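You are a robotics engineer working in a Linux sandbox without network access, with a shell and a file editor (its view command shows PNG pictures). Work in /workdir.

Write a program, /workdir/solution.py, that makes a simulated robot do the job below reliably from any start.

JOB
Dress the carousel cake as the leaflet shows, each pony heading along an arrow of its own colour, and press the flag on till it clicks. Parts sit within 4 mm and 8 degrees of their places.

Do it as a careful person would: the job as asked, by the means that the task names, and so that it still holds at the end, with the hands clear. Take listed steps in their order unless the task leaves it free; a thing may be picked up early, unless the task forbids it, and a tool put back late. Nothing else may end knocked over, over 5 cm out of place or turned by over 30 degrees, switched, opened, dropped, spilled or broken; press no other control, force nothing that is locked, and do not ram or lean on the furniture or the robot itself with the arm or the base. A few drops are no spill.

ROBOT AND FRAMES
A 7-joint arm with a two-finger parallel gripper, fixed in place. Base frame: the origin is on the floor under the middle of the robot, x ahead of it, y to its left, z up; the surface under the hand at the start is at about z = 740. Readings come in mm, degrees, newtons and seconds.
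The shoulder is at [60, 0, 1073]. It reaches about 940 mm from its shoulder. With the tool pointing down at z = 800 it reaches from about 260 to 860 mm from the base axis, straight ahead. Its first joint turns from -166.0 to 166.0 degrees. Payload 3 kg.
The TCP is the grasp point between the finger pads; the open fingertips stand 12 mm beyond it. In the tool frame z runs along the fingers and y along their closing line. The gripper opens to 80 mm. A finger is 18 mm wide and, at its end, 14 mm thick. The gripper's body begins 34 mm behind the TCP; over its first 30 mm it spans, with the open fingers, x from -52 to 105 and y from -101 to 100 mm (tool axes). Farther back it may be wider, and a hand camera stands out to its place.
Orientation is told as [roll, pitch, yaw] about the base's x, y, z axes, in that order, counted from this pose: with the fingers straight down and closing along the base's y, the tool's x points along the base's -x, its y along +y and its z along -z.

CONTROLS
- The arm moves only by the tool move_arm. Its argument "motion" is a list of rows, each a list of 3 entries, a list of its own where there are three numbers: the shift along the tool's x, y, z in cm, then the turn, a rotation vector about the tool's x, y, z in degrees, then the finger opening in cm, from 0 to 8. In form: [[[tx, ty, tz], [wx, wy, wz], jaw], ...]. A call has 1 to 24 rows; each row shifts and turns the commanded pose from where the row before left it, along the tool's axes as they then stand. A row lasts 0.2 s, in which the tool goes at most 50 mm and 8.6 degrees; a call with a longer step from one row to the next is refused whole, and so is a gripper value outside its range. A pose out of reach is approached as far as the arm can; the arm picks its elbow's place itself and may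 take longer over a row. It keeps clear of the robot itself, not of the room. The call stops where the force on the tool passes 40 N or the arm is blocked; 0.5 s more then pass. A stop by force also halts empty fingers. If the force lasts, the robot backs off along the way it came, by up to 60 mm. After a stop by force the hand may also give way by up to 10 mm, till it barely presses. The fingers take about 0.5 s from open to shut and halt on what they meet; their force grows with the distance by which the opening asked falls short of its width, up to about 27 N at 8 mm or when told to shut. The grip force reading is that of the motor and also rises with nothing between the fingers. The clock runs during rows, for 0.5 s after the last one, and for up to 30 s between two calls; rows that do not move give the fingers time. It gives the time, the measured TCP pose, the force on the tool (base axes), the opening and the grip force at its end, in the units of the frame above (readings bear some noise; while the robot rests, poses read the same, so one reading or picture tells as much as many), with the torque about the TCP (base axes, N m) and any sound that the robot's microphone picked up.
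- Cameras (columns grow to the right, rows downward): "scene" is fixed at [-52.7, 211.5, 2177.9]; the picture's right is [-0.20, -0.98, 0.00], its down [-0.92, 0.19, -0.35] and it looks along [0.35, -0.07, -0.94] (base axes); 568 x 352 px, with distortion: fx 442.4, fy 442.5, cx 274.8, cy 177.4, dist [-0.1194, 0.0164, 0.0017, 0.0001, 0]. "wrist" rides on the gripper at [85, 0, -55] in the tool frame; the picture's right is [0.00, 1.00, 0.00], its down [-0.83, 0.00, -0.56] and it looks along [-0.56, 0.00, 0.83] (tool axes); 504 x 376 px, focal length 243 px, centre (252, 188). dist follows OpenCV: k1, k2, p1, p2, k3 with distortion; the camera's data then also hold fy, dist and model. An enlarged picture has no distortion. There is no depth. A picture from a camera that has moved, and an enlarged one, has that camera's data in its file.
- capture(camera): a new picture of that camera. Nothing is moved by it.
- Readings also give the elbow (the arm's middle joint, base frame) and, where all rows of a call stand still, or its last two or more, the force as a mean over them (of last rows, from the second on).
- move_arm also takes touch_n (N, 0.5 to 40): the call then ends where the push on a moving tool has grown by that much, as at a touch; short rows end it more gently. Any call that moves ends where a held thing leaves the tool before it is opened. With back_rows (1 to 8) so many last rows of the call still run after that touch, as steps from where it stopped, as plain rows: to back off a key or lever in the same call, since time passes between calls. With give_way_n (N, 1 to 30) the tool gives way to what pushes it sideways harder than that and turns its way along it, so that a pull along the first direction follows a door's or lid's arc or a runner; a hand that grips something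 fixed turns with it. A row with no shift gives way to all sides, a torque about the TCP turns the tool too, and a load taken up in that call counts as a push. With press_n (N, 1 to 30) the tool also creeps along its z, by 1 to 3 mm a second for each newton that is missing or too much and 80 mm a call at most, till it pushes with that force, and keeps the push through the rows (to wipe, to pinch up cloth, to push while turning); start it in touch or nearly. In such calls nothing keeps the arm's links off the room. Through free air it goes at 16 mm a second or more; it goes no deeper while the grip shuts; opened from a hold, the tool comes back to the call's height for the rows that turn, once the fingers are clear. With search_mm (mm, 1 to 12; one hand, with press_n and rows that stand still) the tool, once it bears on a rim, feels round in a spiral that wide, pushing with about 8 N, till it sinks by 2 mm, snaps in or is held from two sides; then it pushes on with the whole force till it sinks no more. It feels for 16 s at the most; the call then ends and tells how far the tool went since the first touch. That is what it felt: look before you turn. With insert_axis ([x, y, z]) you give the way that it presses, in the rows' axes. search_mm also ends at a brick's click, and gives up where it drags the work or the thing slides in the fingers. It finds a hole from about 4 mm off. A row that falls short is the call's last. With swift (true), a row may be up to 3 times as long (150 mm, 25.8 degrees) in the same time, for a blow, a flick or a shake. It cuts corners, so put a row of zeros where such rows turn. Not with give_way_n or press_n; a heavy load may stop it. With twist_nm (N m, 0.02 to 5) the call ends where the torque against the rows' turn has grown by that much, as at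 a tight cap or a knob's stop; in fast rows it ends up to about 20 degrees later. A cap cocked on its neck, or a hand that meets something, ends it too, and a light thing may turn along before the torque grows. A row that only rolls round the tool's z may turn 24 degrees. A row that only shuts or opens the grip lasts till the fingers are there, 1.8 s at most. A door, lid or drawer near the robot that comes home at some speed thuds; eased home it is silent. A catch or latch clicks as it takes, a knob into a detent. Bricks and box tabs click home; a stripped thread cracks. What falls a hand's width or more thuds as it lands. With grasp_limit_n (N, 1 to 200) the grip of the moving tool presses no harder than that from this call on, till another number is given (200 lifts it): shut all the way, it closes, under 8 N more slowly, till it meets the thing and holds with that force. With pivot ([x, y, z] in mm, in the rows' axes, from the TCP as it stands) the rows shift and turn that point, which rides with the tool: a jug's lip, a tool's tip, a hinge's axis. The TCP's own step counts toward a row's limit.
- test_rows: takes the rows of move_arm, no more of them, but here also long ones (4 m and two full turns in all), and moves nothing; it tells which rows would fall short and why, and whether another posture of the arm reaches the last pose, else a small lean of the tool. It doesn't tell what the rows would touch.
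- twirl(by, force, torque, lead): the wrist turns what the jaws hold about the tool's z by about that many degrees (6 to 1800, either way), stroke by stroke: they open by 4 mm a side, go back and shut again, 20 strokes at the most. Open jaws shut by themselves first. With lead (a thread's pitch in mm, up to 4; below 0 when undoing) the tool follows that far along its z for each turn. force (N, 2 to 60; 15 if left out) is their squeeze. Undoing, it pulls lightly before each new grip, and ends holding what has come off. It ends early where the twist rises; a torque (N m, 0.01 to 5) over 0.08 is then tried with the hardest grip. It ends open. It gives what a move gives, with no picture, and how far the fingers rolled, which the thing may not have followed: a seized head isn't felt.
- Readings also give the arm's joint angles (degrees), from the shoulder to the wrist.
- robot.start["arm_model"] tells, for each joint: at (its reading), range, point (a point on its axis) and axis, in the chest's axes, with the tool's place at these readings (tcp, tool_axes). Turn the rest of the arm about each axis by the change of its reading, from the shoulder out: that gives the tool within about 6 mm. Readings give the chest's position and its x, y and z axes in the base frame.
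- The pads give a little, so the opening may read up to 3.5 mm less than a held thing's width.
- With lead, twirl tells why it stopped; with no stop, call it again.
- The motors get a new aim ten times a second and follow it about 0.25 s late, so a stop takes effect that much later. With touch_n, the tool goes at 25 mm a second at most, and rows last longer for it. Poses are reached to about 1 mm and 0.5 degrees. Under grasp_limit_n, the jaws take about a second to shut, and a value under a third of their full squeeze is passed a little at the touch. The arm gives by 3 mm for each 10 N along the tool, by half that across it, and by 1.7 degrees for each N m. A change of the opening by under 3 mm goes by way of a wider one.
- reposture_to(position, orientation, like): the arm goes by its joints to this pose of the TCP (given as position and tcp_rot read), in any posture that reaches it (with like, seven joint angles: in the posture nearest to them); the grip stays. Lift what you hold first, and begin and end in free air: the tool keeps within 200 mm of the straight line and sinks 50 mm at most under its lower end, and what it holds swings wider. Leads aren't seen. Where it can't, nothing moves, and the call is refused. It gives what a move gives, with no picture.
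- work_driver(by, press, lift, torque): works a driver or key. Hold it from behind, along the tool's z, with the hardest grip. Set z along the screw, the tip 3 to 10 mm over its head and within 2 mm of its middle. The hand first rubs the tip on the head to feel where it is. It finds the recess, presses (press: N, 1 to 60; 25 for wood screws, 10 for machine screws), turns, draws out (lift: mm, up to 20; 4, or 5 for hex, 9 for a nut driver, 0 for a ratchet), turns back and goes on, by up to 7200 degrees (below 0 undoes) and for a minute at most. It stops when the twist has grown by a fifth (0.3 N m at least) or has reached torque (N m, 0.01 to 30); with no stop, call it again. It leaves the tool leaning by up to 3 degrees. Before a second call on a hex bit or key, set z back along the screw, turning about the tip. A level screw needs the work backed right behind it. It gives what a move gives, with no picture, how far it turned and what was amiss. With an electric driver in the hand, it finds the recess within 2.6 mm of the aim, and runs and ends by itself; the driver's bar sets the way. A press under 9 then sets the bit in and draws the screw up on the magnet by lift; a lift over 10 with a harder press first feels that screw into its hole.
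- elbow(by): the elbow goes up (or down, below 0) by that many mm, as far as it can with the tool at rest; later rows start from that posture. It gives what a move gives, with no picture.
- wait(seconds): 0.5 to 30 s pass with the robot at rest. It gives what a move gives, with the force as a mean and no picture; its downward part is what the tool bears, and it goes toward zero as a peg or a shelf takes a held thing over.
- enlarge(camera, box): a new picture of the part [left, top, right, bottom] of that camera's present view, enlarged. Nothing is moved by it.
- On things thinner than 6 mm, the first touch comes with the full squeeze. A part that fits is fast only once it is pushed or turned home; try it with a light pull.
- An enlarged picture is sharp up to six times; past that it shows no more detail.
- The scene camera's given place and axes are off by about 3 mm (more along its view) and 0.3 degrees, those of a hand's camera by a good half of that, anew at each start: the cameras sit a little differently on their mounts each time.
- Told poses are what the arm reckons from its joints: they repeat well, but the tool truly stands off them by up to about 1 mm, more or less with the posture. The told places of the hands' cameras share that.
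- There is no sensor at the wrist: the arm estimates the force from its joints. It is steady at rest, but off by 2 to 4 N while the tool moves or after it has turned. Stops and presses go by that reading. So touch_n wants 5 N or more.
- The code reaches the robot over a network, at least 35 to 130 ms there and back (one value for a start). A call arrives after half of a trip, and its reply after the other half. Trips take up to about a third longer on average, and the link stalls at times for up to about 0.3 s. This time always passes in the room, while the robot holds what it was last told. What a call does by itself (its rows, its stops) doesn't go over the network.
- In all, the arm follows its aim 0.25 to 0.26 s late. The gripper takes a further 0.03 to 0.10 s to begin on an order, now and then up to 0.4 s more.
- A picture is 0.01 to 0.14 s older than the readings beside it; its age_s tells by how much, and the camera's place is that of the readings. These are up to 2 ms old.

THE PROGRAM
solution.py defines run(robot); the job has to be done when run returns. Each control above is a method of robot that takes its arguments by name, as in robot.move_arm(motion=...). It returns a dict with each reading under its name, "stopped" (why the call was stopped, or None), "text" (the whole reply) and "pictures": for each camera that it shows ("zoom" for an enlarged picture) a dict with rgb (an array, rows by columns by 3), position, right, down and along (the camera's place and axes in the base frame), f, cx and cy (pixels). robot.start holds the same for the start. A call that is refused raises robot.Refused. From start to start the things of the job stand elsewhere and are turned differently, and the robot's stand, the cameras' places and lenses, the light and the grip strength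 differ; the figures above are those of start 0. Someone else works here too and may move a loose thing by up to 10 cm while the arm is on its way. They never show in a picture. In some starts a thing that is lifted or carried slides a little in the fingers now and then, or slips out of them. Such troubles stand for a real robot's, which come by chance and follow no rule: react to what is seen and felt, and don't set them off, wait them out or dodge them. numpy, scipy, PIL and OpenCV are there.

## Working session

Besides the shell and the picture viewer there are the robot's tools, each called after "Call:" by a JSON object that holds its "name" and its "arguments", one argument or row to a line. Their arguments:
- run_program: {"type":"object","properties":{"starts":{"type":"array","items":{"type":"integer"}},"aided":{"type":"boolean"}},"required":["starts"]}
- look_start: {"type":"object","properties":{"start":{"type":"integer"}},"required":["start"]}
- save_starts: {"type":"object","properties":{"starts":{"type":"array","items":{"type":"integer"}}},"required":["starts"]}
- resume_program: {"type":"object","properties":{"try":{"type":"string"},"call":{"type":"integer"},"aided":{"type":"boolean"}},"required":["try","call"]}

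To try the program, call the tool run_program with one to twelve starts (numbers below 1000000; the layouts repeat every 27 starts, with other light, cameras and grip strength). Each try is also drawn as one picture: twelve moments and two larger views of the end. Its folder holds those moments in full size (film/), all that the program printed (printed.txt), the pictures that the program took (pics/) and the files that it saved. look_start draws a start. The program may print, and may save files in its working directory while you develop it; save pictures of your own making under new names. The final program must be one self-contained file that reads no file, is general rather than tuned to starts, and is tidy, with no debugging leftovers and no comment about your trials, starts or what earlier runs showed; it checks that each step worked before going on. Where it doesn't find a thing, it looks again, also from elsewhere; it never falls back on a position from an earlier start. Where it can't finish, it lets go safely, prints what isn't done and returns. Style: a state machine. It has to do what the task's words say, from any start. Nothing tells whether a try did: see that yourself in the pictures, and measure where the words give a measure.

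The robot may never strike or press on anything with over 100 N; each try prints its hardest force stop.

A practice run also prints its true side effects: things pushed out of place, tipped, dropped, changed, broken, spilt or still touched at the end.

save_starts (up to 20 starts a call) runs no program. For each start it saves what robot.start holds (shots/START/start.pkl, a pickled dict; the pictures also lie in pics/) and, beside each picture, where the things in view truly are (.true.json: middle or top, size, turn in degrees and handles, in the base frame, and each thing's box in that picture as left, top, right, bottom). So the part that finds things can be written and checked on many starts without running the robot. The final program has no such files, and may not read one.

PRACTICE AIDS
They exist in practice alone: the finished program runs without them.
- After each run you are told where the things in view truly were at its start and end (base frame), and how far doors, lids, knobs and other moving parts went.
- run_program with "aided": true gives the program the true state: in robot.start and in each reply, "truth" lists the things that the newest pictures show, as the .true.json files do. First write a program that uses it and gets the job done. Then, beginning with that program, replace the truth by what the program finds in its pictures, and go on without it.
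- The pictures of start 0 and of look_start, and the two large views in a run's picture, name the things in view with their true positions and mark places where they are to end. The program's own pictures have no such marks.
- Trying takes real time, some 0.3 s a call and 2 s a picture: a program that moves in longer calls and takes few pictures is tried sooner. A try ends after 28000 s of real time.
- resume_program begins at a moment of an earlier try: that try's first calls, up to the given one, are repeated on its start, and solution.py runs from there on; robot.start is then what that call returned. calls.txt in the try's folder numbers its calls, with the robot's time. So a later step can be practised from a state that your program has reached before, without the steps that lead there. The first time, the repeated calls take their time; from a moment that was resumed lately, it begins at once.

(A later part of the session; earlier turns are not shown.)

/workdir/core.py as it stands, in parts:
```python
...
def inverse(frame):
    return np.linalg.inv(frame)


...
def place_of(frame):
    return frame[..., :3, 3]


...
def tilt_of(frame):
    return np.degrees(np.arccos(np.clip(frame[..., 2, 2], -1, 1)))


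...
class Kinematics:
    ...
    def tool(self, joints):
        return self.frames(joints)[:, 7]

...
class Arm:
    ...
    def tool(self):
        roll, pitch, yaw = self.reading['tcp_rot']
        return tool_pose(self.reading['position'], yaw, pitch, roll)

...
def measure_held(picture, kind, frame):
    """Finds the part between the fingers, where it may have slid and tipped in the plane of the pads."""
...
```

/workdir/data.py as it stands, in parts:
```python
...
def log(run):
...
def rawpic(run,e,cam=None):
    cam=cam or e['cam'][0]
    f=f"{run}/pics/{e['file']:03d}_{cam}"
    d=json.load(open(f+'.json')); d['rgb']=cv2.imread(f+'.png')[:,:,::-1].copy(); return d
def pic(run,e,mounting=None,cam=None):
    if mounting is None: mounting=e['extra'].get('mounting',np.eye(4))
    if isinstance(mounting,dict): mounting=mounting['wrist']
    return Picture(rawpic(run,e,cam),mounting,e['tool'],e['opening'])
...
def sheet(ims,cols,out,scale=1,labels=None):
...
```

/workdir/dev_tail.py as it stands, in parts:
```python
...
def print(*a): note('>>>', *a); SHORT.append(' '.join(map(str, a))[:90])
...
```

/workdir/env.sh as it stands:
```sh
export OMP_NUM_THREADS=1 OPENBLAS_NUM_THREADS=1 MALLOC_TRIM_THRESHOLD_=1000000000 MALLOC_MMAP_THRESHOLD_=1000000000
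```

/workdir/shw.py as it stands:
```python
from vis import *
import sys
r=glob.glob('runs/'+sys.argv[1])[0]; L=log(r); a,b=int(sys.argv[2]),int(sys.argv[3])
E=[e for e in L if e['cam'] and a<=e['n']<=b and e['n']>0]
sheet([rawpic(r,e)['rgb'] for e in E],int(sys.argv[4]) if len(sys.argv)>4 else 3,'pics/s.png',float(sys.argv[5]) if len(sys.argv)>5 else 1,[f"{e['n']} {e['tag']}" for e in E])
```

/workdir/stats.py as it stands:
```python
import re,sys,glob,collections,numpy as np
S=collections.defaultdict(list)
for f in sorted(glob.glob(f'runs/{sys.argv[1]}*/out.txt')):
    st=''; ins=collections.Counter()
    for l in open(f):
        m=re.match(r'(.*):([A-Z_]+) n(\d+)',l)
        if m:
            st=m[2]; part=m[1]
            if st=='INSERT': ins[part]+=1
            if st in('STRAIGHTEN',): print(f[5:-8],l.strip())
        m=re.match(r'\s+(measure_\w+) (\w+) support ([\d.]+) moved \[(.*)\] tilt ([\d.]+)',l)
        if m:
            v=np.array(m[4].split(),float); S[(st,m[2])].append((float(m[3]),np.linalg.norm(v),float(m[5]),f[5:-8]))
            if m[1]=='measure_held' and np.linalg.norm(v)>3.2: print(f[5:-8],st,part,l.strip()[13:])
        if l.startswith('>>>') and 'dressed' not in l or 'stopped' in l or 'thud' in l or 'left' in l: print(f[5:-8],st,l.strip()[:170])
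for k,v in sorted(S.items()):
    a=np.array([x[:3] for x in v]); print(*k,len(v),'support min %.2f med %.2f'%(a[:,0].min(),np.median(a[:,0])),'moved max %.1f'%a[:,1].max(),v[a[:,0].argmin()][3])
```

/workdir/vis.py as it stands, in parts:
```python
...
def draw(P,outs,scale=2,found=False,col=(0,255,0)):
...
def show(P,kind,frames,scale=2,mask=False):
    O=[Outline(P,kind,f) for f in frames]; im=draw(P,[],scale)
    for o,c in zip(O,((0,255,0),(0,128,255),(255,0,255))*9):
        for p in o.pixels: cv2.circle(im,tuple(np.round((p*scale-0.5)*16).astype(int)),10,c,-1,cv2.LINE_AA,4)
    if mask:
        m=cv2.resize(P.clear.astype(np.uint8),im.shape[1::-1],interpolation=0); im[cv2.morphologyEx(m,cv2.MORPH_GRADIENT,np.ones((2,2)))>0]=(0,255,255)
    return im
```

View /workdir/pics/s.png

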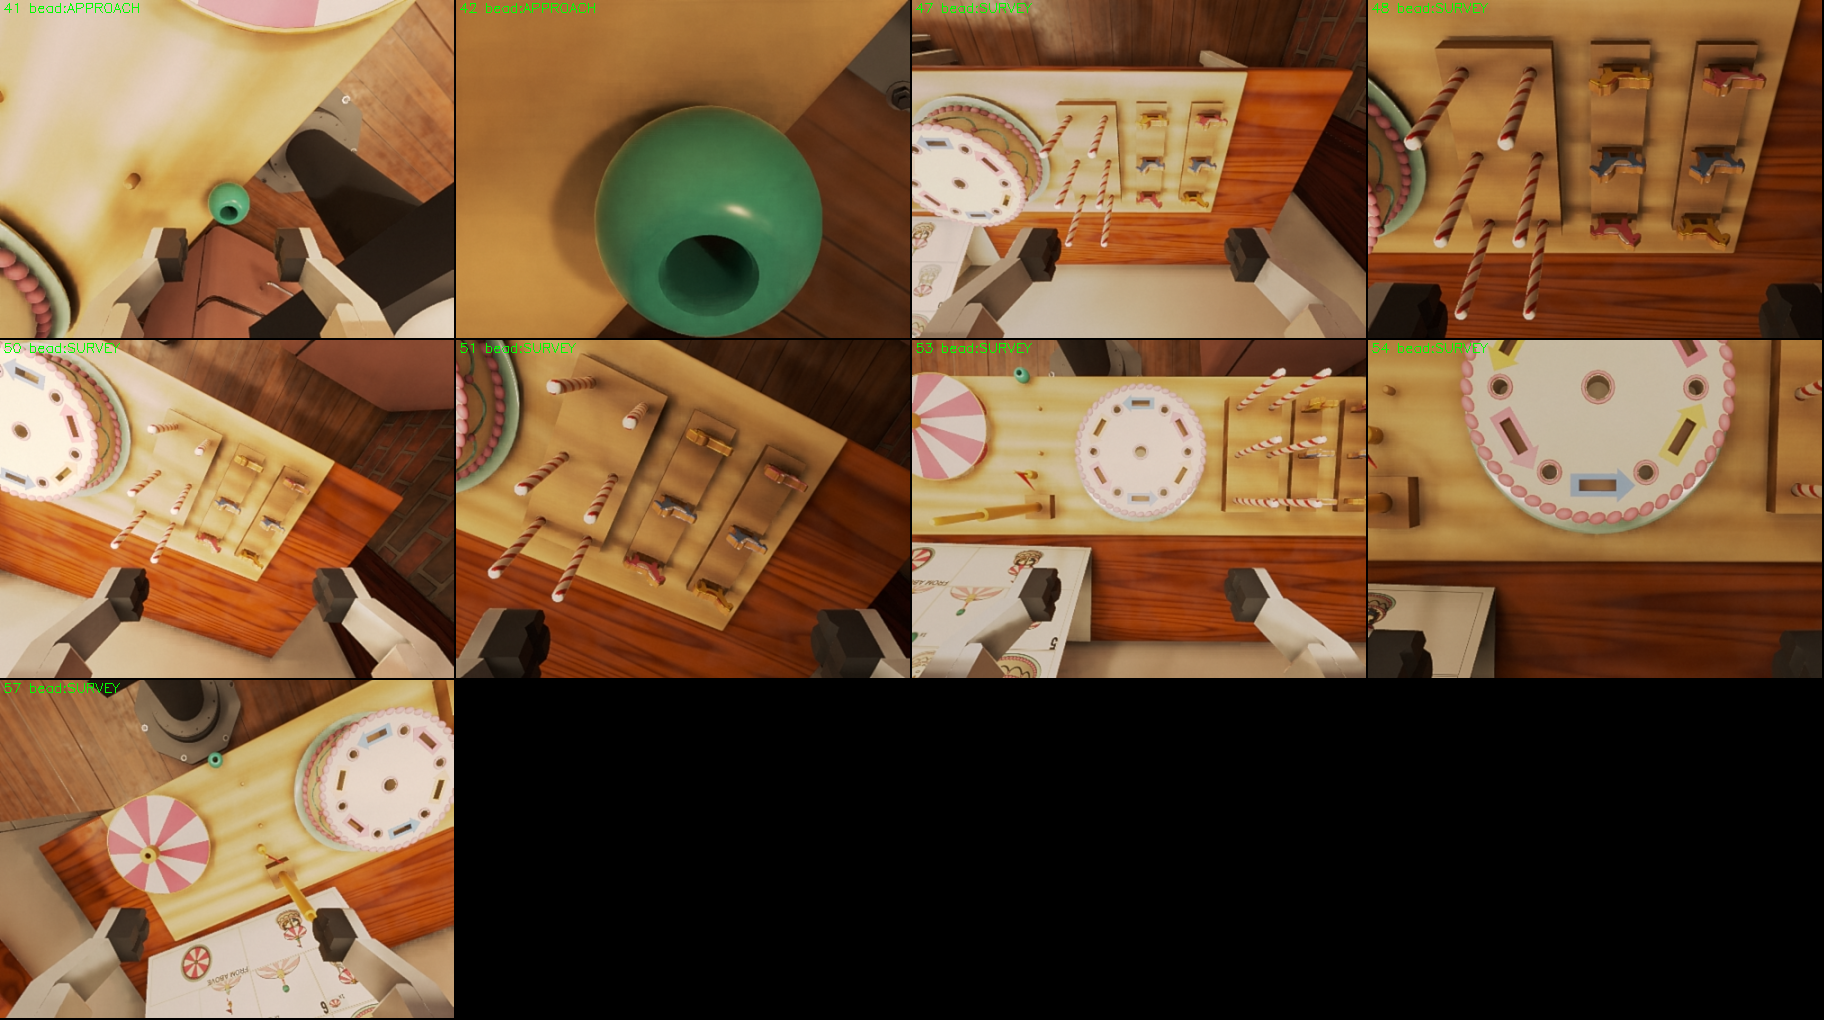

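```bash
cd /workdir && . ./env.sh && for s in 39 72 73; do echo "--- $s"; grep -n -B24 -A14 "short of" runs/025_start$s/out.txt | grep -v "pic$" | cut -c1-135; done
```

```text
--- 39
163-  [175] move t274.3 [310.1, 560.1, 860.2] [0.2, 27.1, 15.1] F[-0.7, 0.0, 0.2] op7.2 
164-yellow pony 13:RELEASE n175 t274.3
165-yellow pony 13:VERIFY n177 t277.0
167-     measure_standing pony support 0.59 moved [-0.2  0.2  0.4] tilt 0.0 yaw 0.5
168-yellow pony 13:CHOOSE n179 t279.4
169-== pink pony 11 cost 25.5 [155. 752. 752.] -> [-20. 701. 751.] tilt 16 7s
170-pink pony 11:APPROACH n180 t282.2
172-     measure_standing pony support 0.53 moved [-0.8 -0.7  0.2] tilt 0.0 yaw 0.7
173-pink pony 11:GRASP n185 t289.2
174-pink pony 11:LIFT n188 t294.3
176-     measure_held pony support 0.46 moved [ 0.7 -0.8 -0.8] tilt 0.2 yaw 0.1
177-pink pony 11:CARRY n191 t298.3
178-pink pony 11:AIM n193 t306.2
180-     measure_held pony support 0.54 moved [ 0.6 -1.7 -1.5] tilt 0.2 yaw -0.1
181-   seat moved [0. 0. 0.] goal moved [-0.4  1.5  1.6] 0.3
182-pink pony 11:INSERT n195 t307.6
183-  [196] move t311.2 [-9.5, 691.4, 823.3] [0.0, 16.4, 135.1] F[0.6, 0.1, -1.1] op7.6 
184-  [197] move t312.2 [-10.0, 692.7, 816.4] [0.0, 16.4, 135.1] F[-0.5, -0.5, -0.7] op7.6 
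185-  [198] move t314.2 [-10.6, 692.6, 807.5] [0.1, 16.1, 135.2] F[0.6, -1.4, 0.6] op7.6 ['stopped in row 6: the force on the tool chan
186-  [199] move t315.7 [-10.3, 692.0, 806.1] [0.2, 15.8, 135.3] F[0.2, -5.0, 12.8] op7.6 
187:>>> The pink pony stopped 7 mm short of its seat.
188-  [200] move t316.7 [-9.5, 692.1, 846.6] [0.1, 16.2, 135.2] F[-0.1, 2.0, -1.1] op7.6 
189-pink pony 11:AIM n200 t316.7
191-     measure_held pony support 0.55 moved [ 0.3 -0.2 -0.2] tilt 0.2 yaw -0.1
192-   seat moved [0. 0. 0.] goal moved [-0.1 -0.1  0.3] 0.3
193-pink pony 11:INSERT n202 t317.6
194-  [203] move t321.1 [-10.0, 690.1, 824.0] [0.0, 16.1, 135.2] F[-0.1, -1.6, 1.2] op7.6 
195-  [204] move t322.1 [-9.5, 690.9, 814.0] [0.1, 16.1, 135.2] F[1.2, -1.5, -0.1] op7.6 
196-  [205] move t324.0 [-10.2, 691.1, 797.9] [0.1, 16.1, 135.2] F[-0.8, 2.9, -0.4] op7.6 
197-pink pony 11:RELEASE n205 t324.0
198-pink pony 11:VERIFY n207 t326.8
200-     measure_standing pony support 0.59 moved [-0.1 -0.   0.6] tilt 0.0 yaw -0.0
201-pink pony 11:CHOOSE n209 t329.2
--- 72
189-  [209] move t305.0 [337.2, 560.3, 857.7] [0.0, 26.8, -45.1] F[2.4, 0.1, 0.5] op7.2 
190-blue pony 8:RELEASE n209 t305.0
191-blue pony 8:VERIFY n211 t307.7
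193-     measure_standing pony support 0.61 moved [-0.5 -0.1  0.1] tilt 0.0 yaw -0.2
194-blue pony 8:CHOOSE n213 t309.9
195-== pink pony 11 cost 29.4 [119. 788. 752.] -> [-56. 736. 751.] tilt 16 3s
196-pink pony 11:APPROACH n214 t311.9
198-     measure_standing pony support 0.54 moved [-0.2 -0.4 -0.1] tilt 0.0 yaw 0.2
199-pink pony 11:GRASP n218 t317.6
200-pink pony 11:LIFT n221 t322.1
202-     measure_held pony support 0.47 moved [ 0.7 -0.2 -0.5] tilt 0.0 yaw -0.1
203-pink pony 11:CARRY n224 t325.1
204-pink pony 11:AIM n226 t332.4
206-     measure_held pony support 0.49 moved [ 1.  -1.2  1.1] tilt 0.1 yaw -0.1
207-   seat moved [0. 0. 0.] goal moved [-0.6  0.8 -1.4] 0.1
208-pink pony 11:INSERT n228 t333.9
209-  [229] move t337.2 [-47.8, 727.3, 821.8] [-0.1, 15.9, 134.6] F[0.7, -1.1, 1.0] op7.8 
210-  [230] move t338.2 [-46.7, 727.0, 813.0] [-0.1, 15.9, 134.6] F[0.4, 0.6, 0.0] op7.8 
211-  [231] move t339.9 [-46.7, 727.1, 805.9] [0.2, 16.0, 134.8] F[0.7, -1.1, -0.8] op7.8 ['stopped in row 6: the force on the tool cha
212-  [232] move t340.6 [-46.7, 726.8, 812.0] [0.2, 16.0, 134.8] F[-0.2, 1.6, -3.3] op7.8 
213:>>> The pink pony stopped 10 mm short of its seat.
214-  [233] move t341.6 [-46.5, 727.3, 843.8] [0.2, 15.9, 134.8] F[-1.6, 0.7, -3.2] op7.8 
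215-pink pony 11:AIM n233 t341.6
217-     measure_held pony support 0.49 moved [ 0.5 -0.9  0.9] tilt 0.1 yaw -0.1
218-   seat moved [0. 0. 0.] goal moved [-0.1  0.5 -1.3] 0.1
219-pink pony 11:INSERT n235 t342.3
220-  [236] move t345.5 [-46.9, 726.3, 822.9] [0.1, 15.9, 134.8] F[0.4, 0.5, -0.6] op7.8 
221-  [237] move t346.5 [-46.1, 728.0, 812.6] [0.1, 15.9, 134.8] F[-0.5, 0.9, 1.2] op7.8 
222-  [238] move t348.3 [-46.5, 727.1, 805.7] [0.2, 16.0, 134.8] F[0.9, -2.8, 1.5] op7.8 ['stopped in row 6: the force on the tool chan
223-  [239] move t349.0 [-46.5, 726.7, 812.8] [0.2, 15.9, 134.8] F[0.5, -1.2, -1.6] op7.8 
224-  [240] move t349.8 [-44.0, 727.4, 813.0] [0.2, 15.9, 134.8] F[-0.1, -1.4, -1.0] op7.8 
225-  [241] move t351.5 [-44.5, 727.7, 808.0] [0.2, 15.9, 134.8] F[1.4, 2.5, 2.3] op7.8 ['stopped in row 6: the force on the tool chang
226-  [242] move t352.2 [-44.2, 727.2, 812.5] [0.2, 16.0, 134.8] F[3.4, 1.0, -0.8] op7.8 
227-  [243] move t353.0 [-45.4, 728.9, 813.4] [0.1, 15.9, 134.8] F[-2.3, 1.8, 3.4] op7.8 
--- 73
209-  [222] move t326.2 [282.9, 557.4, 861.2] [-0.1, 29.1, 74.8] F[-0.5, -1.0, 1.3] op7.2 
210-pink pony 11:RELEASE n222 t326.2
211-pink pony 11:VERIFY n224 t328.9
213-     measure_standing pony support 0.64 moved [-0.3  0.6  0.4] tilt 0.0 yaw 0.0
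214-pink pony 11:CHOOSE n226 t331.1
215-== blue pony 8 cost 27.1 [133. 731. 753.] -> [ 15. 737. 752.] tilt 16 4s
216-blue pony 8:APPROACH n227 t333.4
218-     measure_standing pony support 0.59 moved [-0.4  0.  -0.1] tilt 0.0 yaw -0.2
219-blue pony 8:GRASP n231 t338.7
220-blue pony 8:LIFT n234 t343.3
222-     measure_held pony support 0.43 moved [-0.3  0.6  0.4] tilt 0.1 yaw -0.3
223-blue pony 8:CARRY n237 t346.2
224-blue pony 8:AIM n239 t353.4
226-     measure_held pony support 0.50 moved [ 0.2 -0.2  0.9] tilt 0.1 yaw -0.1
227-   seat moved [0. 0. 0.] goal moved [-0.2  0.2 -1.8] 0.2
228-blue pony 8:INSERT n241 t354.8
229-  [242] move t358.0 [24.8, 726.8, 816.6] [-0.2, 15.9, 134.7] F[1.3, -2.1, -0.9] op7.6 
230-  [243] move t358.9 [24.1, 727.3, 806.8] [-0.2, 16.0, 134.7] F[0.3, -0.4, 0.2] op7.6 
231-  [244] move t360.7 [24.4, 726.9, 799.8] [-0.2, 15.9, 134.7] F[-1.6, -0.5, -1.0] op7.6 ['stopped in row 6: the force on the tool ch
232-  [245] move t361.4 [24.6, 726.5, 807.1] [-0.2, 16.0, 134.7] F[-1.2, -0.5, -1.0] op7.6 
233:>>> The blue pony stopped 9 mm short of its seat.
234-  [246] move t362.4 [24.1, 726.9, 837.9] [-0.1, 16.0, 134.7] F[-1.1, 1.6, -0.9] op7.6 
235-blue pony 8:AIM n246 t362.4
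237-     measure_held pony support 0.53 moved [-0.6  0.6 -0.3] tilt 0.2 yaw -0.0
238-   seat moved [0. 0. 0.] goal moved [ 0.6 -0.7 -0.7] 0.2
239-blue pony 8:INSERT n248 t363.2
240-  [249] move t366.6 [26.4, 725.7, 816.9] [-0.2, 16.0, 134.7] F[-0.6, -0.9, 0.1] op7.6 
241-  [250] move t367.5 [25.2, 726.4, 808.7] [-0.2, 16.0, 134.7] F[0.3, -0.3, 0.4] op7.6 
242-  [251] move t369.3 [24.5, 726.6, 792.6] [-0.2, 15.9, 134.7] F[0.5, -0.2, -0.2] op7.6 
243-blue pony 8:RELEASE n251 t369.3
244-blue pony 8:VERIFY n253 t372.0
246-     measure_standing pony support 0.61 moved [-0.5  0.   0.7] tilt 0.0 yaw 0.0
247-blue pony 8:CHOOSE n255 t374.2
```

```bash
cd /workdir && . ./env.sh && grep -n -B14 -A22 "pole leans" runs/025_start34/out.txt | grep -v "pic$" | cut -c1-135; grep -h -A3 "canopy:VERIFY\|bead:VERIFY\|flag:VERIFY" runs/025_*/out.txt | grep measure | cut -c1-100
```

```text
371-     measure_held bead support 0.79 moved [-0.4  0.8  0.8] tilt 0.9 yaw -0.0
372-bead:CARRY n379 t531.5
373-bead:AIM n381 t536.1
375-     measure_held bead support 0.81 moved [0.2 0.8 1.3] tilt 0.1 yaw -0.0
376-   seat moved [0.4 1.2 0. ] goal moved [ 0.2  0.4 -1.6] 0.2
377-bead:INSERT n383 t536.9
378-  [384] move t539.6 [465.0, 174.5, 1050.7] [0.2, 30.1, -30.0] F[0.7, -0.5, -1.2] op22.3 
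379-  [385] move t540.5 [465.5, 174.7, 1043.4] [0.2, 30.1, -30.0] F[0.3, -0.5, -0.8] op22.3 
380-  [386] move t543.5 [466.3, 175.0, 1008.5] [0.3, 30.0, -30.0] F[-1.1, -0.8, 5.3] op22.3 
381-bead:RELEASE n386 t543.5
382-bead:VERIFY n388 t546.7
384-     measure_standing bead support 0.75 moved [-4.3 -7.5  0.3] tilt 2.7 yaw -0.0
385:>>> The pole leans under the bead.
386-bead:STRAIGHTEN n389 t546.7
387-bead:RELEASE n393 t552.4
388-bead:VERIFY n395 t555.1
390-     measure_standing bead support 0.85 moved [1.1 0.8 0.3] tilt 0.5 yaw -0.0
391-bead:CHOOSE n397 t556.3
392-== flag cost 4.6 [482. -56. 751.] -> [ 465.  175. 1013.] tilt 15 8s
393-flag:SIGHT_TIP n398 t559.1
395-     measure_standing tip support 0.79 moved [-0.2  0.6  0.2] tilt 0.0 yaw 0.0
396-flag:APPROACH n401 t563.1
398-     measure_standing flag support 0.54 moved [-0.1 -1.6 -0.1] tilt 0.0 yaw 0.1
400-     measure_standing flag support 0.65 moved [ 0.3 -1.4 -0.2] tilt 0.0 yaw 0.4
401-flag:GRASP n408 t571.9
402-flag:LIFT n411 t576.4
404-     measure_held flag support 0.71 moved [ 1.  -0.2 -1.1] tilt 0.2 yaw -0.4
405-flag:CARRY n414 t578.9
406-flag:AIM n417 t588.8
     measure_standing canopy support 0.81 moved [-0.8  0.4  0.7] tilt 0.3 yaw 0.0
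     measure_standing bead support 0.75 moved [-4.3 -7.5  0.3] tilt 2.7 yaw -0.0
     measure_standing bead support 0.85 moved [1.1 0.8 0.3] tilt 0.5 yaw -0.0
     measure_standing flag support 0.73 moved [-0.1 -0.4  0.1] tilt 0.3 yaw -0.5
     measure_standing canopy support 0.83 moved [-0.1 -0.5  0.5] tilt 0.2 yaw 0.3
     measure_standing bead support 0.88 moved [-0.5  0.4  0.1] tilt 0.3 yaw 0.0
     measure_standing flag support 0.76 moved [-0.  -0.4  0.1] tilt 0.4 yaw -5.8
     measure_standing canopy support 0.83 moved [0.5 0.  0.7] tilt 0.2 yaw -0.2
     measure_standing bead support 0.91 moved [0.7 0.2 0.4] tilt 0.3 yaw 0.0
     measure_standing flag support 0.69 moved [-0.2  0.3  0.1] tilt 0.2 yaw -2.3
     measure_standing canopy support 0.76 moved [-0.4 -0.2  0.2] tilt 0.2 yaw 0.1
     measure_standing bead support 0.90 moved [ 0.3 -0.1  0. ] tilt 0.2 yaw 0.0
     measure_standing flag support 0.70 moved [-0.1 -0.2  0.1] tilt 0.4 yaw -5.7
     measure_standing canopy support 0.79 moved [ 0.3 -0.9  0.6] tilt 0.1 yaw 0.4
     measure_standing bead support 0.93 moved [-0.1 -0.3  0.3] tilt 0.2 yaw -0.0
     measure_standing flag support 0.72 moved [-0.1  0.3  0.3] tilt 0.1 yaw 0.0
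     measure_standing flag support 0.73 moved [ 0.4  0.6 -0.1] tilt 0.0 yaw -4.9
     measure_standing canopy support 0.81 moved [-0.   0.4  0.5] tilt 0.2 yaw 0.6
     measure_standing bead support 0.91 moved [-0.2 -0.7  0.2] tilt 0.2 yaw -0.0
     measure_standing flag support 0.72 moved [-0.4  0.5  0.2] tilt 0.0 yaw -0.2
     measure_standing bead support 0.86 moved [-0.5  0.5  0.2] tilt 0.0 yaw -0.0
     measure_standing canopy support 0.78 moved [ 0.2 -0.6  0.6] tilt 0.1 yaw 0.2
     measure_standing bead support 0.93 moved [-0.3 -0.3  0.2] tilt 0.2 yaw 0.0
     measure_standing flag support 0.67 moved [-0.   1.   0.2] tilt 0.5 yaw 1.7
     measure_standing flag support 0.63 moved [ 0.3 -0.3  0.1] tilt 0.0 yaw -0.0
     measure_standing canopy support 0.81 moved [0.1 0.2 1.2] tilt 0.1 yaw 0.1
     measure_standing bead support 0.85 moved [ 0.3 -0.2  0.3] tilt 1.0 yaw -0.0
     measure_standing flag support 0.69 moved [0.1 0.2 0.1] tilt 0.0 yaw -0.1
     measure_standing canopy support 0.79 moved [ 0.1 -0.   0.3] tilt 0.2 yaw 0.3
     measure_standing canopy support 0.81 moved [0.3 0.1 0.2] tilt 0.3 yaw -0.5
     measure_standing bead support 0.91 moved [-0.1  0.3  0.2] tilt 0.2 yaw 0.0
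     measure_standing flag support 0.70 moved [0.1 0.3 0.1] tilt 0.2 yaw -1.4
     measure_standing bead support 0.88 moved [0.2 0.5 0. ] tilt 0.0 yaw 0.0
     measure_standing canopy support 0.79 moved [0.1 0.3 0.4] tilt 0.2 yaw 0.3
     measure_standing bead support 0.92 moved [-0.1  0.   0.1] tilt 0.2 yaw -0.0
     measure_standing flag support 0.64 moved [0.6 0.6 0.3] tilt 0.3 yaw -0.5
     measure_standing flag support 0.55 moved [-0.1 -0.5 -0.2] tilt 0.0 yaw 0.2
     measure_standing flag support 0.68 moved [-0.8  0.3 -0.1] tilt 0.0 yaw 0.4
     measure_standing canopy support 0.74 moved [ 0.2 -0.7  0.8] tilt 0.2 yaw -0.0
     measure_standing bead support 0.89 moved [-0.7 -0.5 -0.3] tilt 0.2 yaw 0.0
     measure_standing flag support 0.71 moved [0.  0.1 0.1] tilt 0.0 yaw 0.6
```

```bash
cd /workdir && . ./env.sh && sed -n 222,250p runs/025_start72/out.txt | grep -v "pic$" | cut -c1-125; grep -B2 -A5 "^== " runs/025_start72/out.txt | grep "==\|standing" | sed -n 1,26p | cut -c1-110; python stats.py 025_ | cut -c1-220 | tail -40
```

```text
  [238] move t348.3 [-46.5, 727.1, 805.7] [0.2, 16.0, 134.8] F[0.9, -2.8, 1.5] op7.8 ['stopped in row 6: the force on the too
  [239] move t349.0 [-46.5, 726.7, 812.8] [0.2, 15.9, 134.8] F[0.5, -1.2, -1.6] op7.8 
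  [240] move t349.8 [-44.0, 727.4, 813.0] [0.2, 15.9, 134.8] F[-0.1, -1.4, -1.0] op7.8 
  [241] move t351.5 [-44.5, 727.7, 808.0] [0.2, 15.9, 134.8] F[1.4, 2.5, 2.3] op7.8 ['stopped in row 6: the force on the tool
  [242] move t352.2 [-44.2, 727.2, 812.5] [0.2, 16.0, 134.8] F[3.4, 1.0, -0.8] op7.8 
  [243] move t353.0 [-45.4, 728.9, 813.4] [0.1, 15.9, 134.8] F[-2.3, 1.8, 3.4] op7.8 
  [244] move t354.7 [-45.5, 728.9, 808.1] [0.2, 16.0, 134.8] F[-1.4, -1.1, -0.9] op7.8 ['stopped in row 6: the force on the t
  [245] move t355.5 [-45.6, 728.9, 812.4] [0.2, 15.9, 134.8] F[-0.1, -0.7, -1.7] op7.8 
  [246] move t356.2 [-47.2, 728.7, 812.8] [0.1, 15.9, 134.8] F[-0.5, 1.4, -0.7] op7.8 
  [247] move t357.9 [-47.3, 729.1, 807.9] [0.2, 16.0, 134.8] F[-0.3, -1.3, 2.1] op7.8 ['stopped in row 6: the force on the to
  [248] move t358.7 [-47.1, 729.1, 812.7] [0.1, 15.9, 134.8] F[1.3, -0.4, 1.5] op7.8 
  [249] move t359.4 [-49.1, 727.3, 813.2] [0.1, 15.9, 134.8] F[-0.9, 1.7, -1.3] op7.8 
  [250] move t361.1 [-48.9, 727.7, 808.0] [0.1, 15.9, 134.8] F[-0.1, -2.2, 2.9] op7.8 ['stopped in row 6: the force on the to
  [251] move t361.9 [-48.9, 726.9, 811.8] [0.2, 16.0, 134.8] F[0.3, -1.7, -0.3] op7.8 
  [252] move t362.6 [-47.3, 725.3, 813.5] [0.1, 15.9, 134.8] F[-2.1, -1.1, 0.2] op7.8 
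  [253] move t364.4 [-47.4, 725.0, 796.9] [-0.1, 15.9, 134.7] F[2.8, 3.3, 2.4] op7.8 
pink pony 11:RELEASE n253 t364.4
pink pony 11:VERIFY n255 t366.9
     measure_standing pony support 0.57 moved [-1.3 -0.9  0.3] tilt 0.0 yaw -0.0
pink pony 11:CHOOSE n257 t369.1
== pink pony 11 cost 16.1 [-56. 736. 751.] -> [343. 506. 815.] tilt 27 1s
pink pony 11:APPROACH n258 t370.3
     measure_standing pony support 0.67 moved [-0.7 -1.4  0.1] tilt 0.0 yaw 0.0
pink pony 11:GRASP n262 t376.2
pink pony 11:LIFT n265 t380.7
     measure_held pony support 0.63 moved [0.7 0.7 0.6] tilt 0.1 yaw -0.1
== pole cost 0.3 [466. 456. 750.] -> [276. 524. 803.] tilt 0 15s
     measure_standing canopy support 0.75 moved [-0.2  0.4 -0.1] tilt 0.0 yaw -0.0
     measure_standing bead support 0.59 moved [ 0.2 -0.4  0. ] tilt 0.0 yaw 0.0
     measure_standing flag support 0.62 moved [-0.3  0.2  0. ] tilt 0.0 yaw -0.3
     measure_standing pole support 0.53 moved [-0.2 -0.1  0.5] tilt 0.0 yaw 0.0
== blue pony 9 cost 10.3 [  0. 793. 752.] -> [226. 474. 815.] tilt 27 15s
     measure_standing pony support 0.63 moved [ 0.1 -0.5 -0.1] tilt 0.0 yaw 0.1
     measure_standing pony support 0.64 moved [ 0.2 -0.5  0.1] tilt 0.0 yaw -0.2
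== pink pony 10 cost 13.3 [-56. 736. 751.] -> [208. 542. 815.] tilt 27 3s
     measure_standing pony support 0.65 moved [ 0.6 -1.2  0.1] tilt 0.0 yaw 0.3
     measure_standing pony support 0.64 moved [0.4 0.3 0.3] tilt 0.0 yaw -0.1
== yellow pony 12 cost 9.9 [  5. 675. 752.] -> [294. 456. 815.] tilt 27 2s
     measure_standing pony support 0.63 moved [-0.3 -1.2  0.1] tilt 0.0 yaw 0.9
     measure_standing pony support 0.58 moved [-0.6  0.3  0.6] tilt 0.0 yaw -0.2
== yellow pony 13 cost 26.8 [ 57. 849. 752.] -> [258. 592. 815.] tilt 27 1s
     measure_standing pony support 0.55 moved [ 0.3 -0.7 -0. ] tilt 0.0 yaw 0.8
     measure_standing pony support 0.61 moved [0.3 0.3 0.1] tilt 0.0 yaw -0.1
== blue pony 8 cost 28.6 [ 62. 731. 752.] -> [-56. 736. 751.] tilt 16 9s
     measure_standing pony support 0.59 moved [ 0.5 -0.7  0. ] tilt 0.0 yaw -0.3
     measure_standing pony support 0.60 moved [ 0.3 -0.5  0.8] tilt 0.0 yaw 0.3
== blue pony 8 cost 16.2 [-56. 736. 751.] -> [325. 573. 815.] tilt 27 1s
     measure_standing pony support 0.59 moved [ 0.9 -0.4 -0.1] tilt 0.0 yaw 0.3
     measure_standing pony support 0.61 moved [-0.5 -0.1  0.1] tilt 0.0 yaw -0.2
== pink pony 11 cost 29.4 [119. 788. 752.] -> [-56. 736. 751.] tilt 16 3s
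     measure_standing pony support 0.54 moved [-0.2 -0.4 -0.1] tilt 0.0 yaw 0.2
     measure_standing pony support 0.57 moved [-1.3 -0.9  0.3] tilt 0.0 yaw -0.0
025_start58 GRASP [446] move t640.5 [581.7, -464.8, 762.8] [-0.2, 30.1, 14.8] F[1.2, 1.7, 0.4] op42.1 ['stopped in row 3: the force on the tool changed by as much as was asked; the command
025_start58 GRASP >>> GRASP, bead: the fingers met something
025_start58 GRASP [460] move t658.1 [580.6, -464.8, 763.4] [0.1, 29.8, 14.9] F[1.0, -0.5, 2.5] op42.1 ['stopped in row 3: the force on the tool changed by as much as was asked; the command
025_start58 GRASP >>> GRASP, bead: the fingers met something
025_start58 WITHDRAW >>> Not done: bead, flag.
025_start72 INSERT [231] move t339.9 [-46.7, 727.1, 805.9] [0.2, 16.0, 134.8] F[0.7, -1.1, -0.8] op7.8 ['stopped in row 6: the force on the tool changed by as much as was asked; the command
025_start72 INSERT >>> The pink pony stopped 10 mm short of its seat.
025_start72 INSERT [238] move t348.3 [-46.5, 727.1, 805.7] [0.2, 16.0, 134.8] F[0.9, -2.8, 1.5] op7.8 ['stopped in row 6: the force on the tool changed by as much as was asked; the commande
025_start72 INSERT [241] move t351.5 [-44.5, 727.7, 808.0] [0.2, 15.9, 134.8] F[1.4, 2.5, 2.3] op7.8 ['stopped in row 6: the force on the tool changed by as much as was asked; the commanded
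025_start72 INSERT [244] move t354.7 [-45.5, 728.9, 808.1] [0.2, 16.0, 134.8] F[-1.4, -1.1, -0.9] op7.8 ['stopped in row 6: the force on the tool changed by as much as was asked; the comman
025_start72 INSERT [247] move t357.9 [-47.3, 729.1, 807.9] [0.2, 16.0, 134.8] F[-0.3, -1.3, 2.1] op7.8 ['stopped in row 6: the force on the tool changed by as much as was asked; the command
025_start72 INSERT [250] move t361.1 [-48.9, 727.7, 808.0] [0.1, 15.9, 134.8] F[-0.1, -2.2, 2.9] op7.8 ['stopped in row 6: the force on the tool changed by as much as was asked; the command
025_start73 INSERT [244] move t360.7 [24.4, 726.9, 799.8] [-0.2, 15.9, 134.7] F[-1.6, -0.5, -1.0] op7.6 ['stopped in row 6: the force on the tool changed by as much as was asked; the comman
025_start73 INSERT >>> The blue pony stopped 9 mm short of its seat.
025_start79 INSERT [146] move t229.2 [485.1, 108.0, 857.8] [-0.1, 26.9, -89.9] F[0.3, -0.4, 0.3] op7.5 ['stopped in row 6: the force on the tool changed by as much as was asked; the command
AIM bead 13 support min 0.65 med 0.77 moved max 1.9 025_start41
AIM canopy 12 support min 0.66 med 0.74 moved max 2.7 025_start79
AIM flag 15 support min 0.57 med 0.61 moved max 2.0 025_start79
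AIM pole 12 support min 0.54 med 0.67 moved max 1.0 025_start79
AIM pony 83 support min 0.40 med 0.53 moved max 3.1 025_start36
AIM stick 73 support min 0.48 med 0.59 moved max 1.9 025_start38
APPROACH bead 150 support min 0.14 med 0.29 moved max 7.2 025_start35
APPROACH canopy 32 support min 0.65 med 0.75 moved max 1.3 025_start79
APPROACH flag 62 support min 0.43 med 0.58 moved max 2.2 025_start79
APPROACH pole 12 support min 0.47 med 0.55 moved max 1.0 025_start35
APPROACH pony 81 support min 0.30 med 0.63 moved max 3.8 025_start36
APPROACH stick 73 support min 0.47 med 0.59 moved max 2.5 025_start36
LIFT bead 13 support min 0.58 med 0.77 moved max 1.8 025_start41
LIFT canopy 12 support min 0.66 med 0.74 moved max 1.0 025_start38
LIFT flag 15 support min 0.50 med 0.66 moved max 1.8 025_start38
LIFT pole 12 support min 0.60 med 0.65 moved max 1.1 025_start57
LIFT pony 80 support min 0.40 med 0.60 moved max 25.4 025_start36
LIFT stick 73 support min 0.50 med 0.63 moved max 27.3 025_start58
SIGHT_TIP tip 42 support min 0.43 med 0.83 moved max 8.1 025_start79
VERIFY bead 14 support min 0.75 med 0.90 moved max 8.7 025_start34
VERIFY canopy 12 support min 0.74 med 0.80 moved max 1.2 025_start79
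VERIFY flag 15 support min 0.55 med 0.70 moved max 1.0 025_start79
VERIFY pole 12 support min 0.47 med 0.55 moved max 1.2 025_start35
VERIFY pony 81 support min 0.30 med 0.59 moved max 4.6 025_start36
VERIFY stick 73 support min 0.38 med 0.53 moved max 1.7 025_start38
```

```bash
cd /workdir && . ./env.sh && grep -n "tip support\|^== [cbf]\|>>>" runs/025_start79/out.txt | cut -c1-110; echo; awk '/== blue pony/{c++} c>=1 && c<=4' runs/025_start36/out.txt | grep -v "pic$" | cut -c1-120 | head -120
```

```text
27:== flag cost 19.7 [371. -42. 751.] -> [ 377. -111.  751.] tilt 15 26s
52:== flag cost 6.8 [ 377. -111.  751.] -> [ 327. -136.  751.] tilt 30 31s
125:== blue pony 9 cost 12.3 [410. 510. 751.] -> [485. 125. 815.] tilt 27 4s
148:== blue pony 8 cost 11.3 [411. 423. 751.] -> [345. 125. 815.] tilt 27 2s
378:== canopy cost 1.6 [ 422. -259.  751.] -> [415. 125. 921.] tilt 0 1s
381:     measure_standing tip support 0.86 moved [-0.4  0.2  0. ] tilt 0.0 yaw -0.0
406:== bead cost 12.9 [415. -27. 751.] -> [415. 125. 993.] tilt 45 3s
409:     measure_standing tip support 0.43 moved [-7.8 -2.   0. ] tilt 0.0 yaw -0.0
411:     measure_standing tip support 0.76 moved [0.  0.2 0.1] tilt 0.0 yaw -0.0
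435:== flag cost 6.5 [ 327. -136.  751.] -> [ 415.  125. 1013.] tilt 30 2s
438:     measure_standing tip support 0.74 moved [ 0.1 -0.2  0.2] tilt 0.0 yaw -0.0
463:>>> The carousel is dressed and the flag has clicked.

== blue pony 8 cost 7.3 [ 36. 684. 751.] -> [262. 367. 815.] tilt 27 5s
blue pony 8:APPROACH n81 t123.5
     measure_standing pony support 0.67 moved [0.4 0.3 0.1] tilt 0.0 yaw -0.2
blue pony 8:GRASP n85 t128.8
blue pony 8:LIFT n88 t133.2
     measure_held pony support 0.46 moved [ -4.7   4.9 -24.5] tilt 11.7 yaw 0.6
>>> LIFT, blue pony: the part has slid too far to be carried
blue pony 8:RECOVER n91 t136.2
blue pony 8:PUT_BACK n91 t136.2
blue pony 8:CARRY n91 t136.2
blue pony 8:AIM n92 t138.6
     measure_held pony support 0.42 moved [-0.   0.2 -0.8] tilt 0.2 yaw -0.1
   seat moved [-225.5  318.   -64. ] goal moved [-5.2  5.7 28.5] 11.9
blue pony 8:INSERT n94 t139.7
  [95] move t143.0 [42.5, 678.9, 851.7] [0.1, 15.3, -45.5] F[0.1, -0.5, -0.3] op7.3 
  [96] move t144.0 [41.5, 678.6, 844.1] [0.1, 15.2, -45.5] F[0.2, 0.3, 0.4] op7.3 
  [97] move t145.7 [42.5, 678.5, 827.1] [0.1, 15.3, -45.5] F[1.5, 0.0, -1.0] op7.3 
blue pony 8:RELEASE n97 t145.7
blue pony 8:VERIFY n99 t148.5
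     measure_standing pony support 0.30 moved [-1.   1.9  0. ] tilt 0.0 yaw 0.4
     measure_standing pony support 0.35 moved [-3.1  3.4 -0.1] tilt 0.0 yaw 0.3
blue pony 8:CHOOSE n102 t150.3
== blue pony 8 cost 7.3 [ 36. 685. 751.] -> [262. 367. 815.] tilt 27 2s
blue pony 8:APPROACH n103 t152.7
     measure_standing pony support 0.30 moved [ 0.4 -0.2  0.2] tilt 0.0 yaw -0.4
     measure_standing pony support 0.33 moved [-2.4  2.9  0. ] tilt 0.0 yaw 0.5
blue pony 8:GRASP n108 t156.4
blue pony 8:LIFT n111 t162.7
     measure_held pony support 0.40 moved [  3.8  -4.3 -11.7] tilt 13.7 yaw -0.6
>>> LIFT, blue pony: the part has slid too far to be carried
blue pony 8:RECOVER n114 t165.6
blue pony 8:PUT_BACK n114 t165.6
blue pony 8:CARRY n114 t165.6
blue pony 8:AIM n115 t168.1
     measure_held pony support 0.40 moved [-0.4  2.  -0.7] tilt 0.1 yaw 0.7
   seat moved [-227.9  320.9  -63.9] goal moved [ 3.8 -4.6  8.2] 13.5
blue pony 8:INSERT n117 t169.2
  [118] move t172.5 [51.9, 667.9, 830.9] [0.5, 40.4, -44.3] F[0.0, -0.5, -1.4] op7.3 
  [119] move t173.4 [51.9, 669.2, 823.6] [0.5, 40.4, -44.3] F[-0.8, -0.4, 0.6] op7.3 
  [120] move t175.2 [51.1, 668.7, 806.8] [0.5, 40.4, -44.3] F[-0.5, 1.4, 0.2] op7.3 
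blue pony 8:RELEASE n120 t175.2
blue pony 8:VERIFY n122 t177.9
     measure_standing pony support 0.67 moved [ 1.8 -2.3  0.2] tilt 0.0 yaw 0.1
blue pony 8:CHOOSE n124 t179.8
== blue pony 8 cost 7.3 [ 34. 688. 751.] -> [262. 367. 815.] tilt 27 4s
blue pony 8:APPROACH n125 t181.8
     measure_standing pony support 0.66 moved [ 2.2 -2.2  0.1] tilt 0.0 yaw 0.1
blue pony 8:GRASP n128 t184.3
blue pony 8:LIFT n131 t188.8
     measure_held pony support 0.63 moved [-0.3  0.3  0.3] tilt 0.1 yaw 0.1
blue pony 8:CARRY n134 t191.7
blue pony 8:AIM n136 t196.4
     measure_held pony support 0.63 moved [-0.3  0.3  0.6] tilt 0.0 yaw 0.2
   seat moved [ 0.  -0.1  0. ] goal moved [ 0.4 -0.6 -0.6] 0.2
blue pony 8:INSERT n139 t197.8
  [140] move t201.0 [273.5, 354.7, 887.6] [0.0, 27.0, -45.0] F[0.1, 0.2, 1.1] op7.6 
  [141] move t202.0 [273.3, 354.8, 879.2] [0.0, 27.0, -45.0] F[0.3, 1.2, -1.1] op7.6 
  [142] move t203.7 [273.6, 355.0, 862.3] [-0.1, 27.1, -45.0] F[-1.0, -1.1, 2.5] op7.6 
blue pony 8:RELEASE n142 t203.7
blue pony 8:VERIFY n144 t206.2
     measure_standing pony support 0.65 moved [0.6 0.2 0.3] tilt 0.0 yaw 0.4
blue pony 8:CHOOSE n146 t208.3
== yellow pony 12 cost 11.9 [ 41. 567. 751.] -> [330. 349. 815.] tilt 27 2s
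yellow pony 12:APPROACH n147 t210.0
     measure_standing pony support 0.63 moved [-1.1  0.5 -0.1] tilt 0.0 yaw 0.5
yellow pony 12:GRASP n151 t215.3
yellow pony 12:LIFT n154 t219.8
     measure_held pony support 0.61 moved [-0.1 -0.2  0.4] tilt 0.5 yaw 0.2
yellow pony 12:CARRY n157 t222.7
yellow pony 12:AIM n160 t229.3
     measure_held pony support 0.55 moved [ 0.2 -0.4 -0.1] tilt 0.2 yaw 0.2
   seat moved [-1.1 -0.3  0. ] goal moved [-1.6  0.3 -0.3] 0.3
yellow pony 12:INSERT n163 t230.7
  [164] move t234.1 [311.8, 344.4, 883.3] [0.1, 27.0, -164.9] F[-1.4, -0.6, -0.8] op7.3 
  [165] move t235.1 [311.3, 344.3, 874.8] [0.1, 27.0, -164.9] F[1.4, -0.5, 0.1] op7.3 
  [166] move t236.8 [312.0, 344.4, 858.6] [0.1, 26.9, -164.9] F[0.8, 1.3, 0.9] op7.3 
yellow pony 12:RELEASE n166 t236.8
yellow pony 12:VERIFY n168 t239.5
     measure_standing pony support 0.59 moved [0.2 0.5 0.1] tilt 0.0 yaw 0.3
yellow pony 12:CHOOSE n170 t241.7
== pink pony 11 cost 13.6 [154. 680. 751.] -> [379. 398. 815.] tilt 27 1s
pink pony 11:APPROACH n171 t243.0
     measure_standing pony support 0.61 moved [-1.   0.5  0. ] tilt 0.0 yaw 0.3
pink pony 11:GRASP n177 t250.2
pink pony 11:LIFT n180 t254.7
     measure_held pony support 0.61 moved [-1.  -0.1  0.5] tilt 0.2 yaw 0.2
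pink pony 11:CARRY n183 t257.6
pink pony 11:AIM n185 t262.8
     measure_held pony support 0.58 moved [-0.6  0.1  0.8] tilt 0.1 yaw 0.1
   seat moved [-0.7  0.4  0. ] goal moved [ 0.1  0.5 -0.4] 0.2
pink pony 11:INSERT n188 t264.9
  [189] move t268.3 [382.8, 414.0, 888.0] [-0.1, 27.0, 74.9] F[0.7, 0.2, 0.8] op7.6 
  [190] move t269.2 [382.8, 413.8, 878.8] [-0.1, 27.0, 75.0] F[-0.3, 0.0, 0.5] op7.6 
  [191] move t271.0 [383.0, 414.0, 862.5] [-0.1, 27.0, 75.0] F[-0.6, -0.5, 1.8] op7.6 
pink pony 11:RELEASE n191 t271.0
pink pony 11:VERIFY n193 t273.7
     measure_standing pony support 0.63 moved [ 0.1 -0.1  0.2] tilt 0.0 yaw 0.2
pink pony 11:CHOOSE n195 t275.8
== yellow pony 13 cost 12.7 [ 93. 741. 751.] -> [293. 484. 815.] tilt 27 2s
yellow pony 13:APPROACH n196 t277.1
     measure_standing pony support 0.53 moved [0.5 0.1 0.4] tilt 0.0 yaw -0.2
yellow pony 13:GRASP n200 t282.6
yellow pony 13:LIFT n203 t287.2
     measure_held pony support 0.41 moved [-0.5  0.9  0.6] tilt 0.0 yaw 0.1
yellow pony 13:CARRY n206 t290.2
yellow pony 13:AIM n207 t294.5
     measure_held pony support 0.52 moved [-0.7  0.   0.6] tilt 0.1 yaw -0.0
   seat moved [0.2 0.3 0. ] goal moved [ 0.3  0.  -0.5] 0.1
yellow pony 13:INSERT n210 t295.8
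  [211] move t299.2 [309.9, 488.2, 884.5] [0.0, 27.0, 14.9] F[-1.3, 0.0, -0.7] op7.3 
  [212] move t300.1 [310.2, 487.9, 874.3] [0.0, 27.0, 14.9] F[0.3, 0.1, 0.7] op7.3 
  [213] move t301.9 [309.7, 488.9, 858.2] [0.0, 27.0, 14.9] F[-0.2, -0.1, 1.6] op7.3 
yellow pony 13:RELEASE n213 t301.9
yellow pony 13:VERIFY n215 t304.7
     measure_standing pony support 0.61 moved [-0.3  0.7  0.3] tilt 0.0 yaw -0.1
yellow pony 13:CHOOSE n217 t306.9
== blue pony 9 cost 17.5 [ 97. 623. 751.] -> [361. 466. 815.] tilt 27 1s
blue pony 9:APPROACH n218 t308.0
     measure_standing pony support 0.69 moved [-1.   0.7 -0.2] tilt 0.0 yaw 0.2
blue pony 9:GRASP n222 t312.1
```

```bash
cd /workdir && . ./env.sh && python shw.py 025_start36 84 131 5 0.7 && cp pics/s.png pics/s1.png; python - <<'E'
from data import *
L=log('runs/025_start79')
print([(e['n'],e['tag']) for e in L if e['cam'] and 'bead:SIGHT' in e['tag']])
ims=[rawpic('runs/025_start79',e)['rgb'] for e in L if e['cam'] and 'SIGHT' in e['tag']]
sheet(ims,4,'pics/s2.png',0.8)
E
```

```text
[(413, 'bead:SIGHT_TIP'), (415, 'bead:SIGHT_TIP')]
```

View /workdir/pics/s1.png

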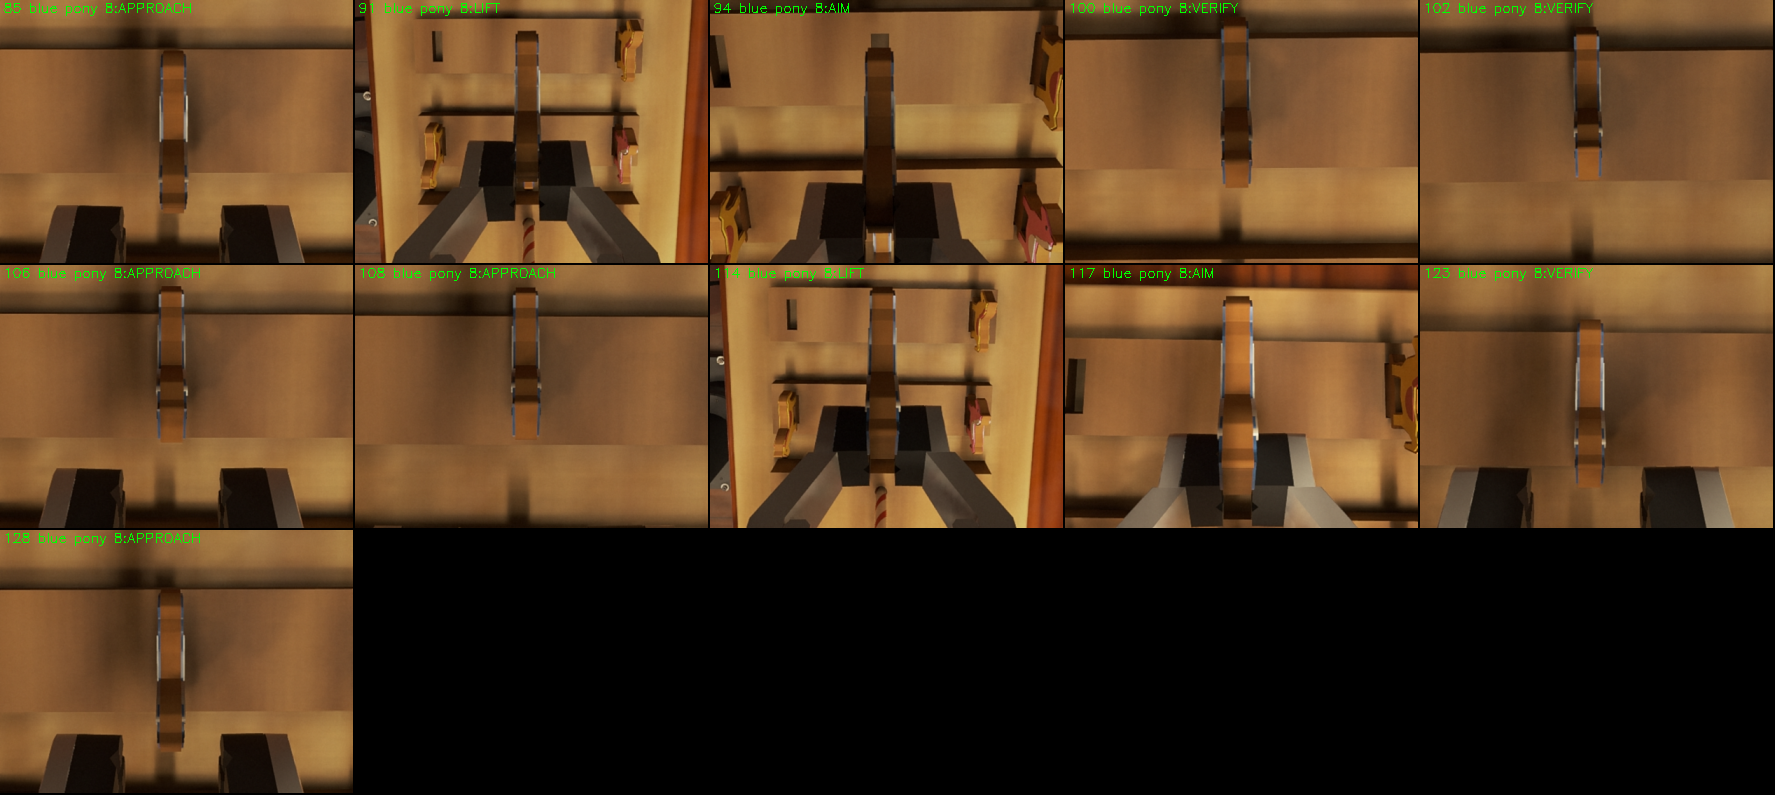

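View /workdir/pics/s2.png

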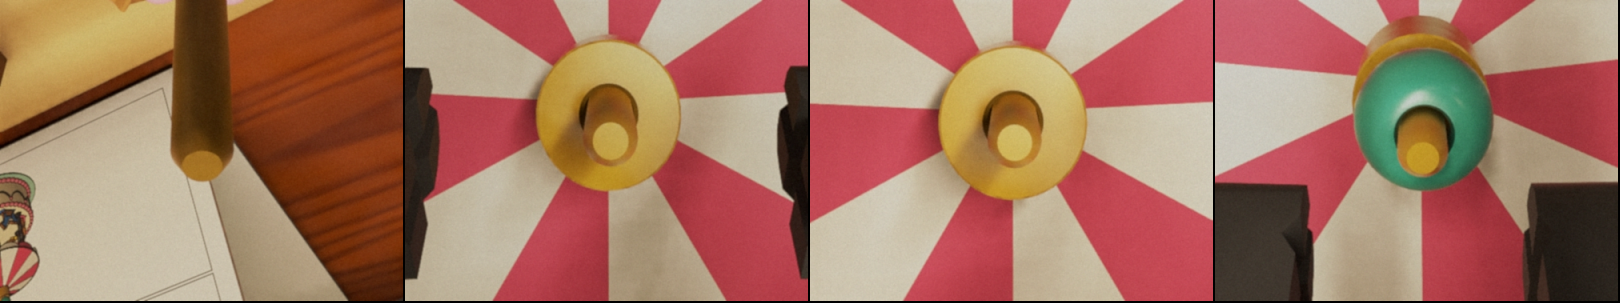

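```bash
cd /workdir && . ./env.sh && cat > t36.py <<'E'
from vis import *
r='runs/025_start36'; L=log(r); ims=[]
for n in (91,94,114,117):
    e=[x for x in L if x['n']==n][0]; P=pic(r,e); held=e['extra']['held']; f=P.tool@held
    s=measure_held(P,'pony',f)
    print(n,s.support,np.round(place_of(inverse(s.frame)@P.tool),1),round(tilt_of(s.frame),1), e['opening'])
    im=show(P,'pony',[s.frame],2); ims.append(im[:,330:680])
    raw=draw(P,[],2); ims.append(raw[:,330:680])
sheet(ims,8,'pics/s.png',0.7)
E
python t36.py
```

```text
91 0.46320590648395726 [ 8.  -0.2 74.6] 11.7 7.3
94 0.41880078777171487 [ 8.2 -0.1 75.4] 0.4 7.3
114 0.40064696427251867 [24.   0.3 54.4] 13.8 7.3
117 0.3988371766972114 [25.7 -1.2 55.2] 0.1 7.3
```

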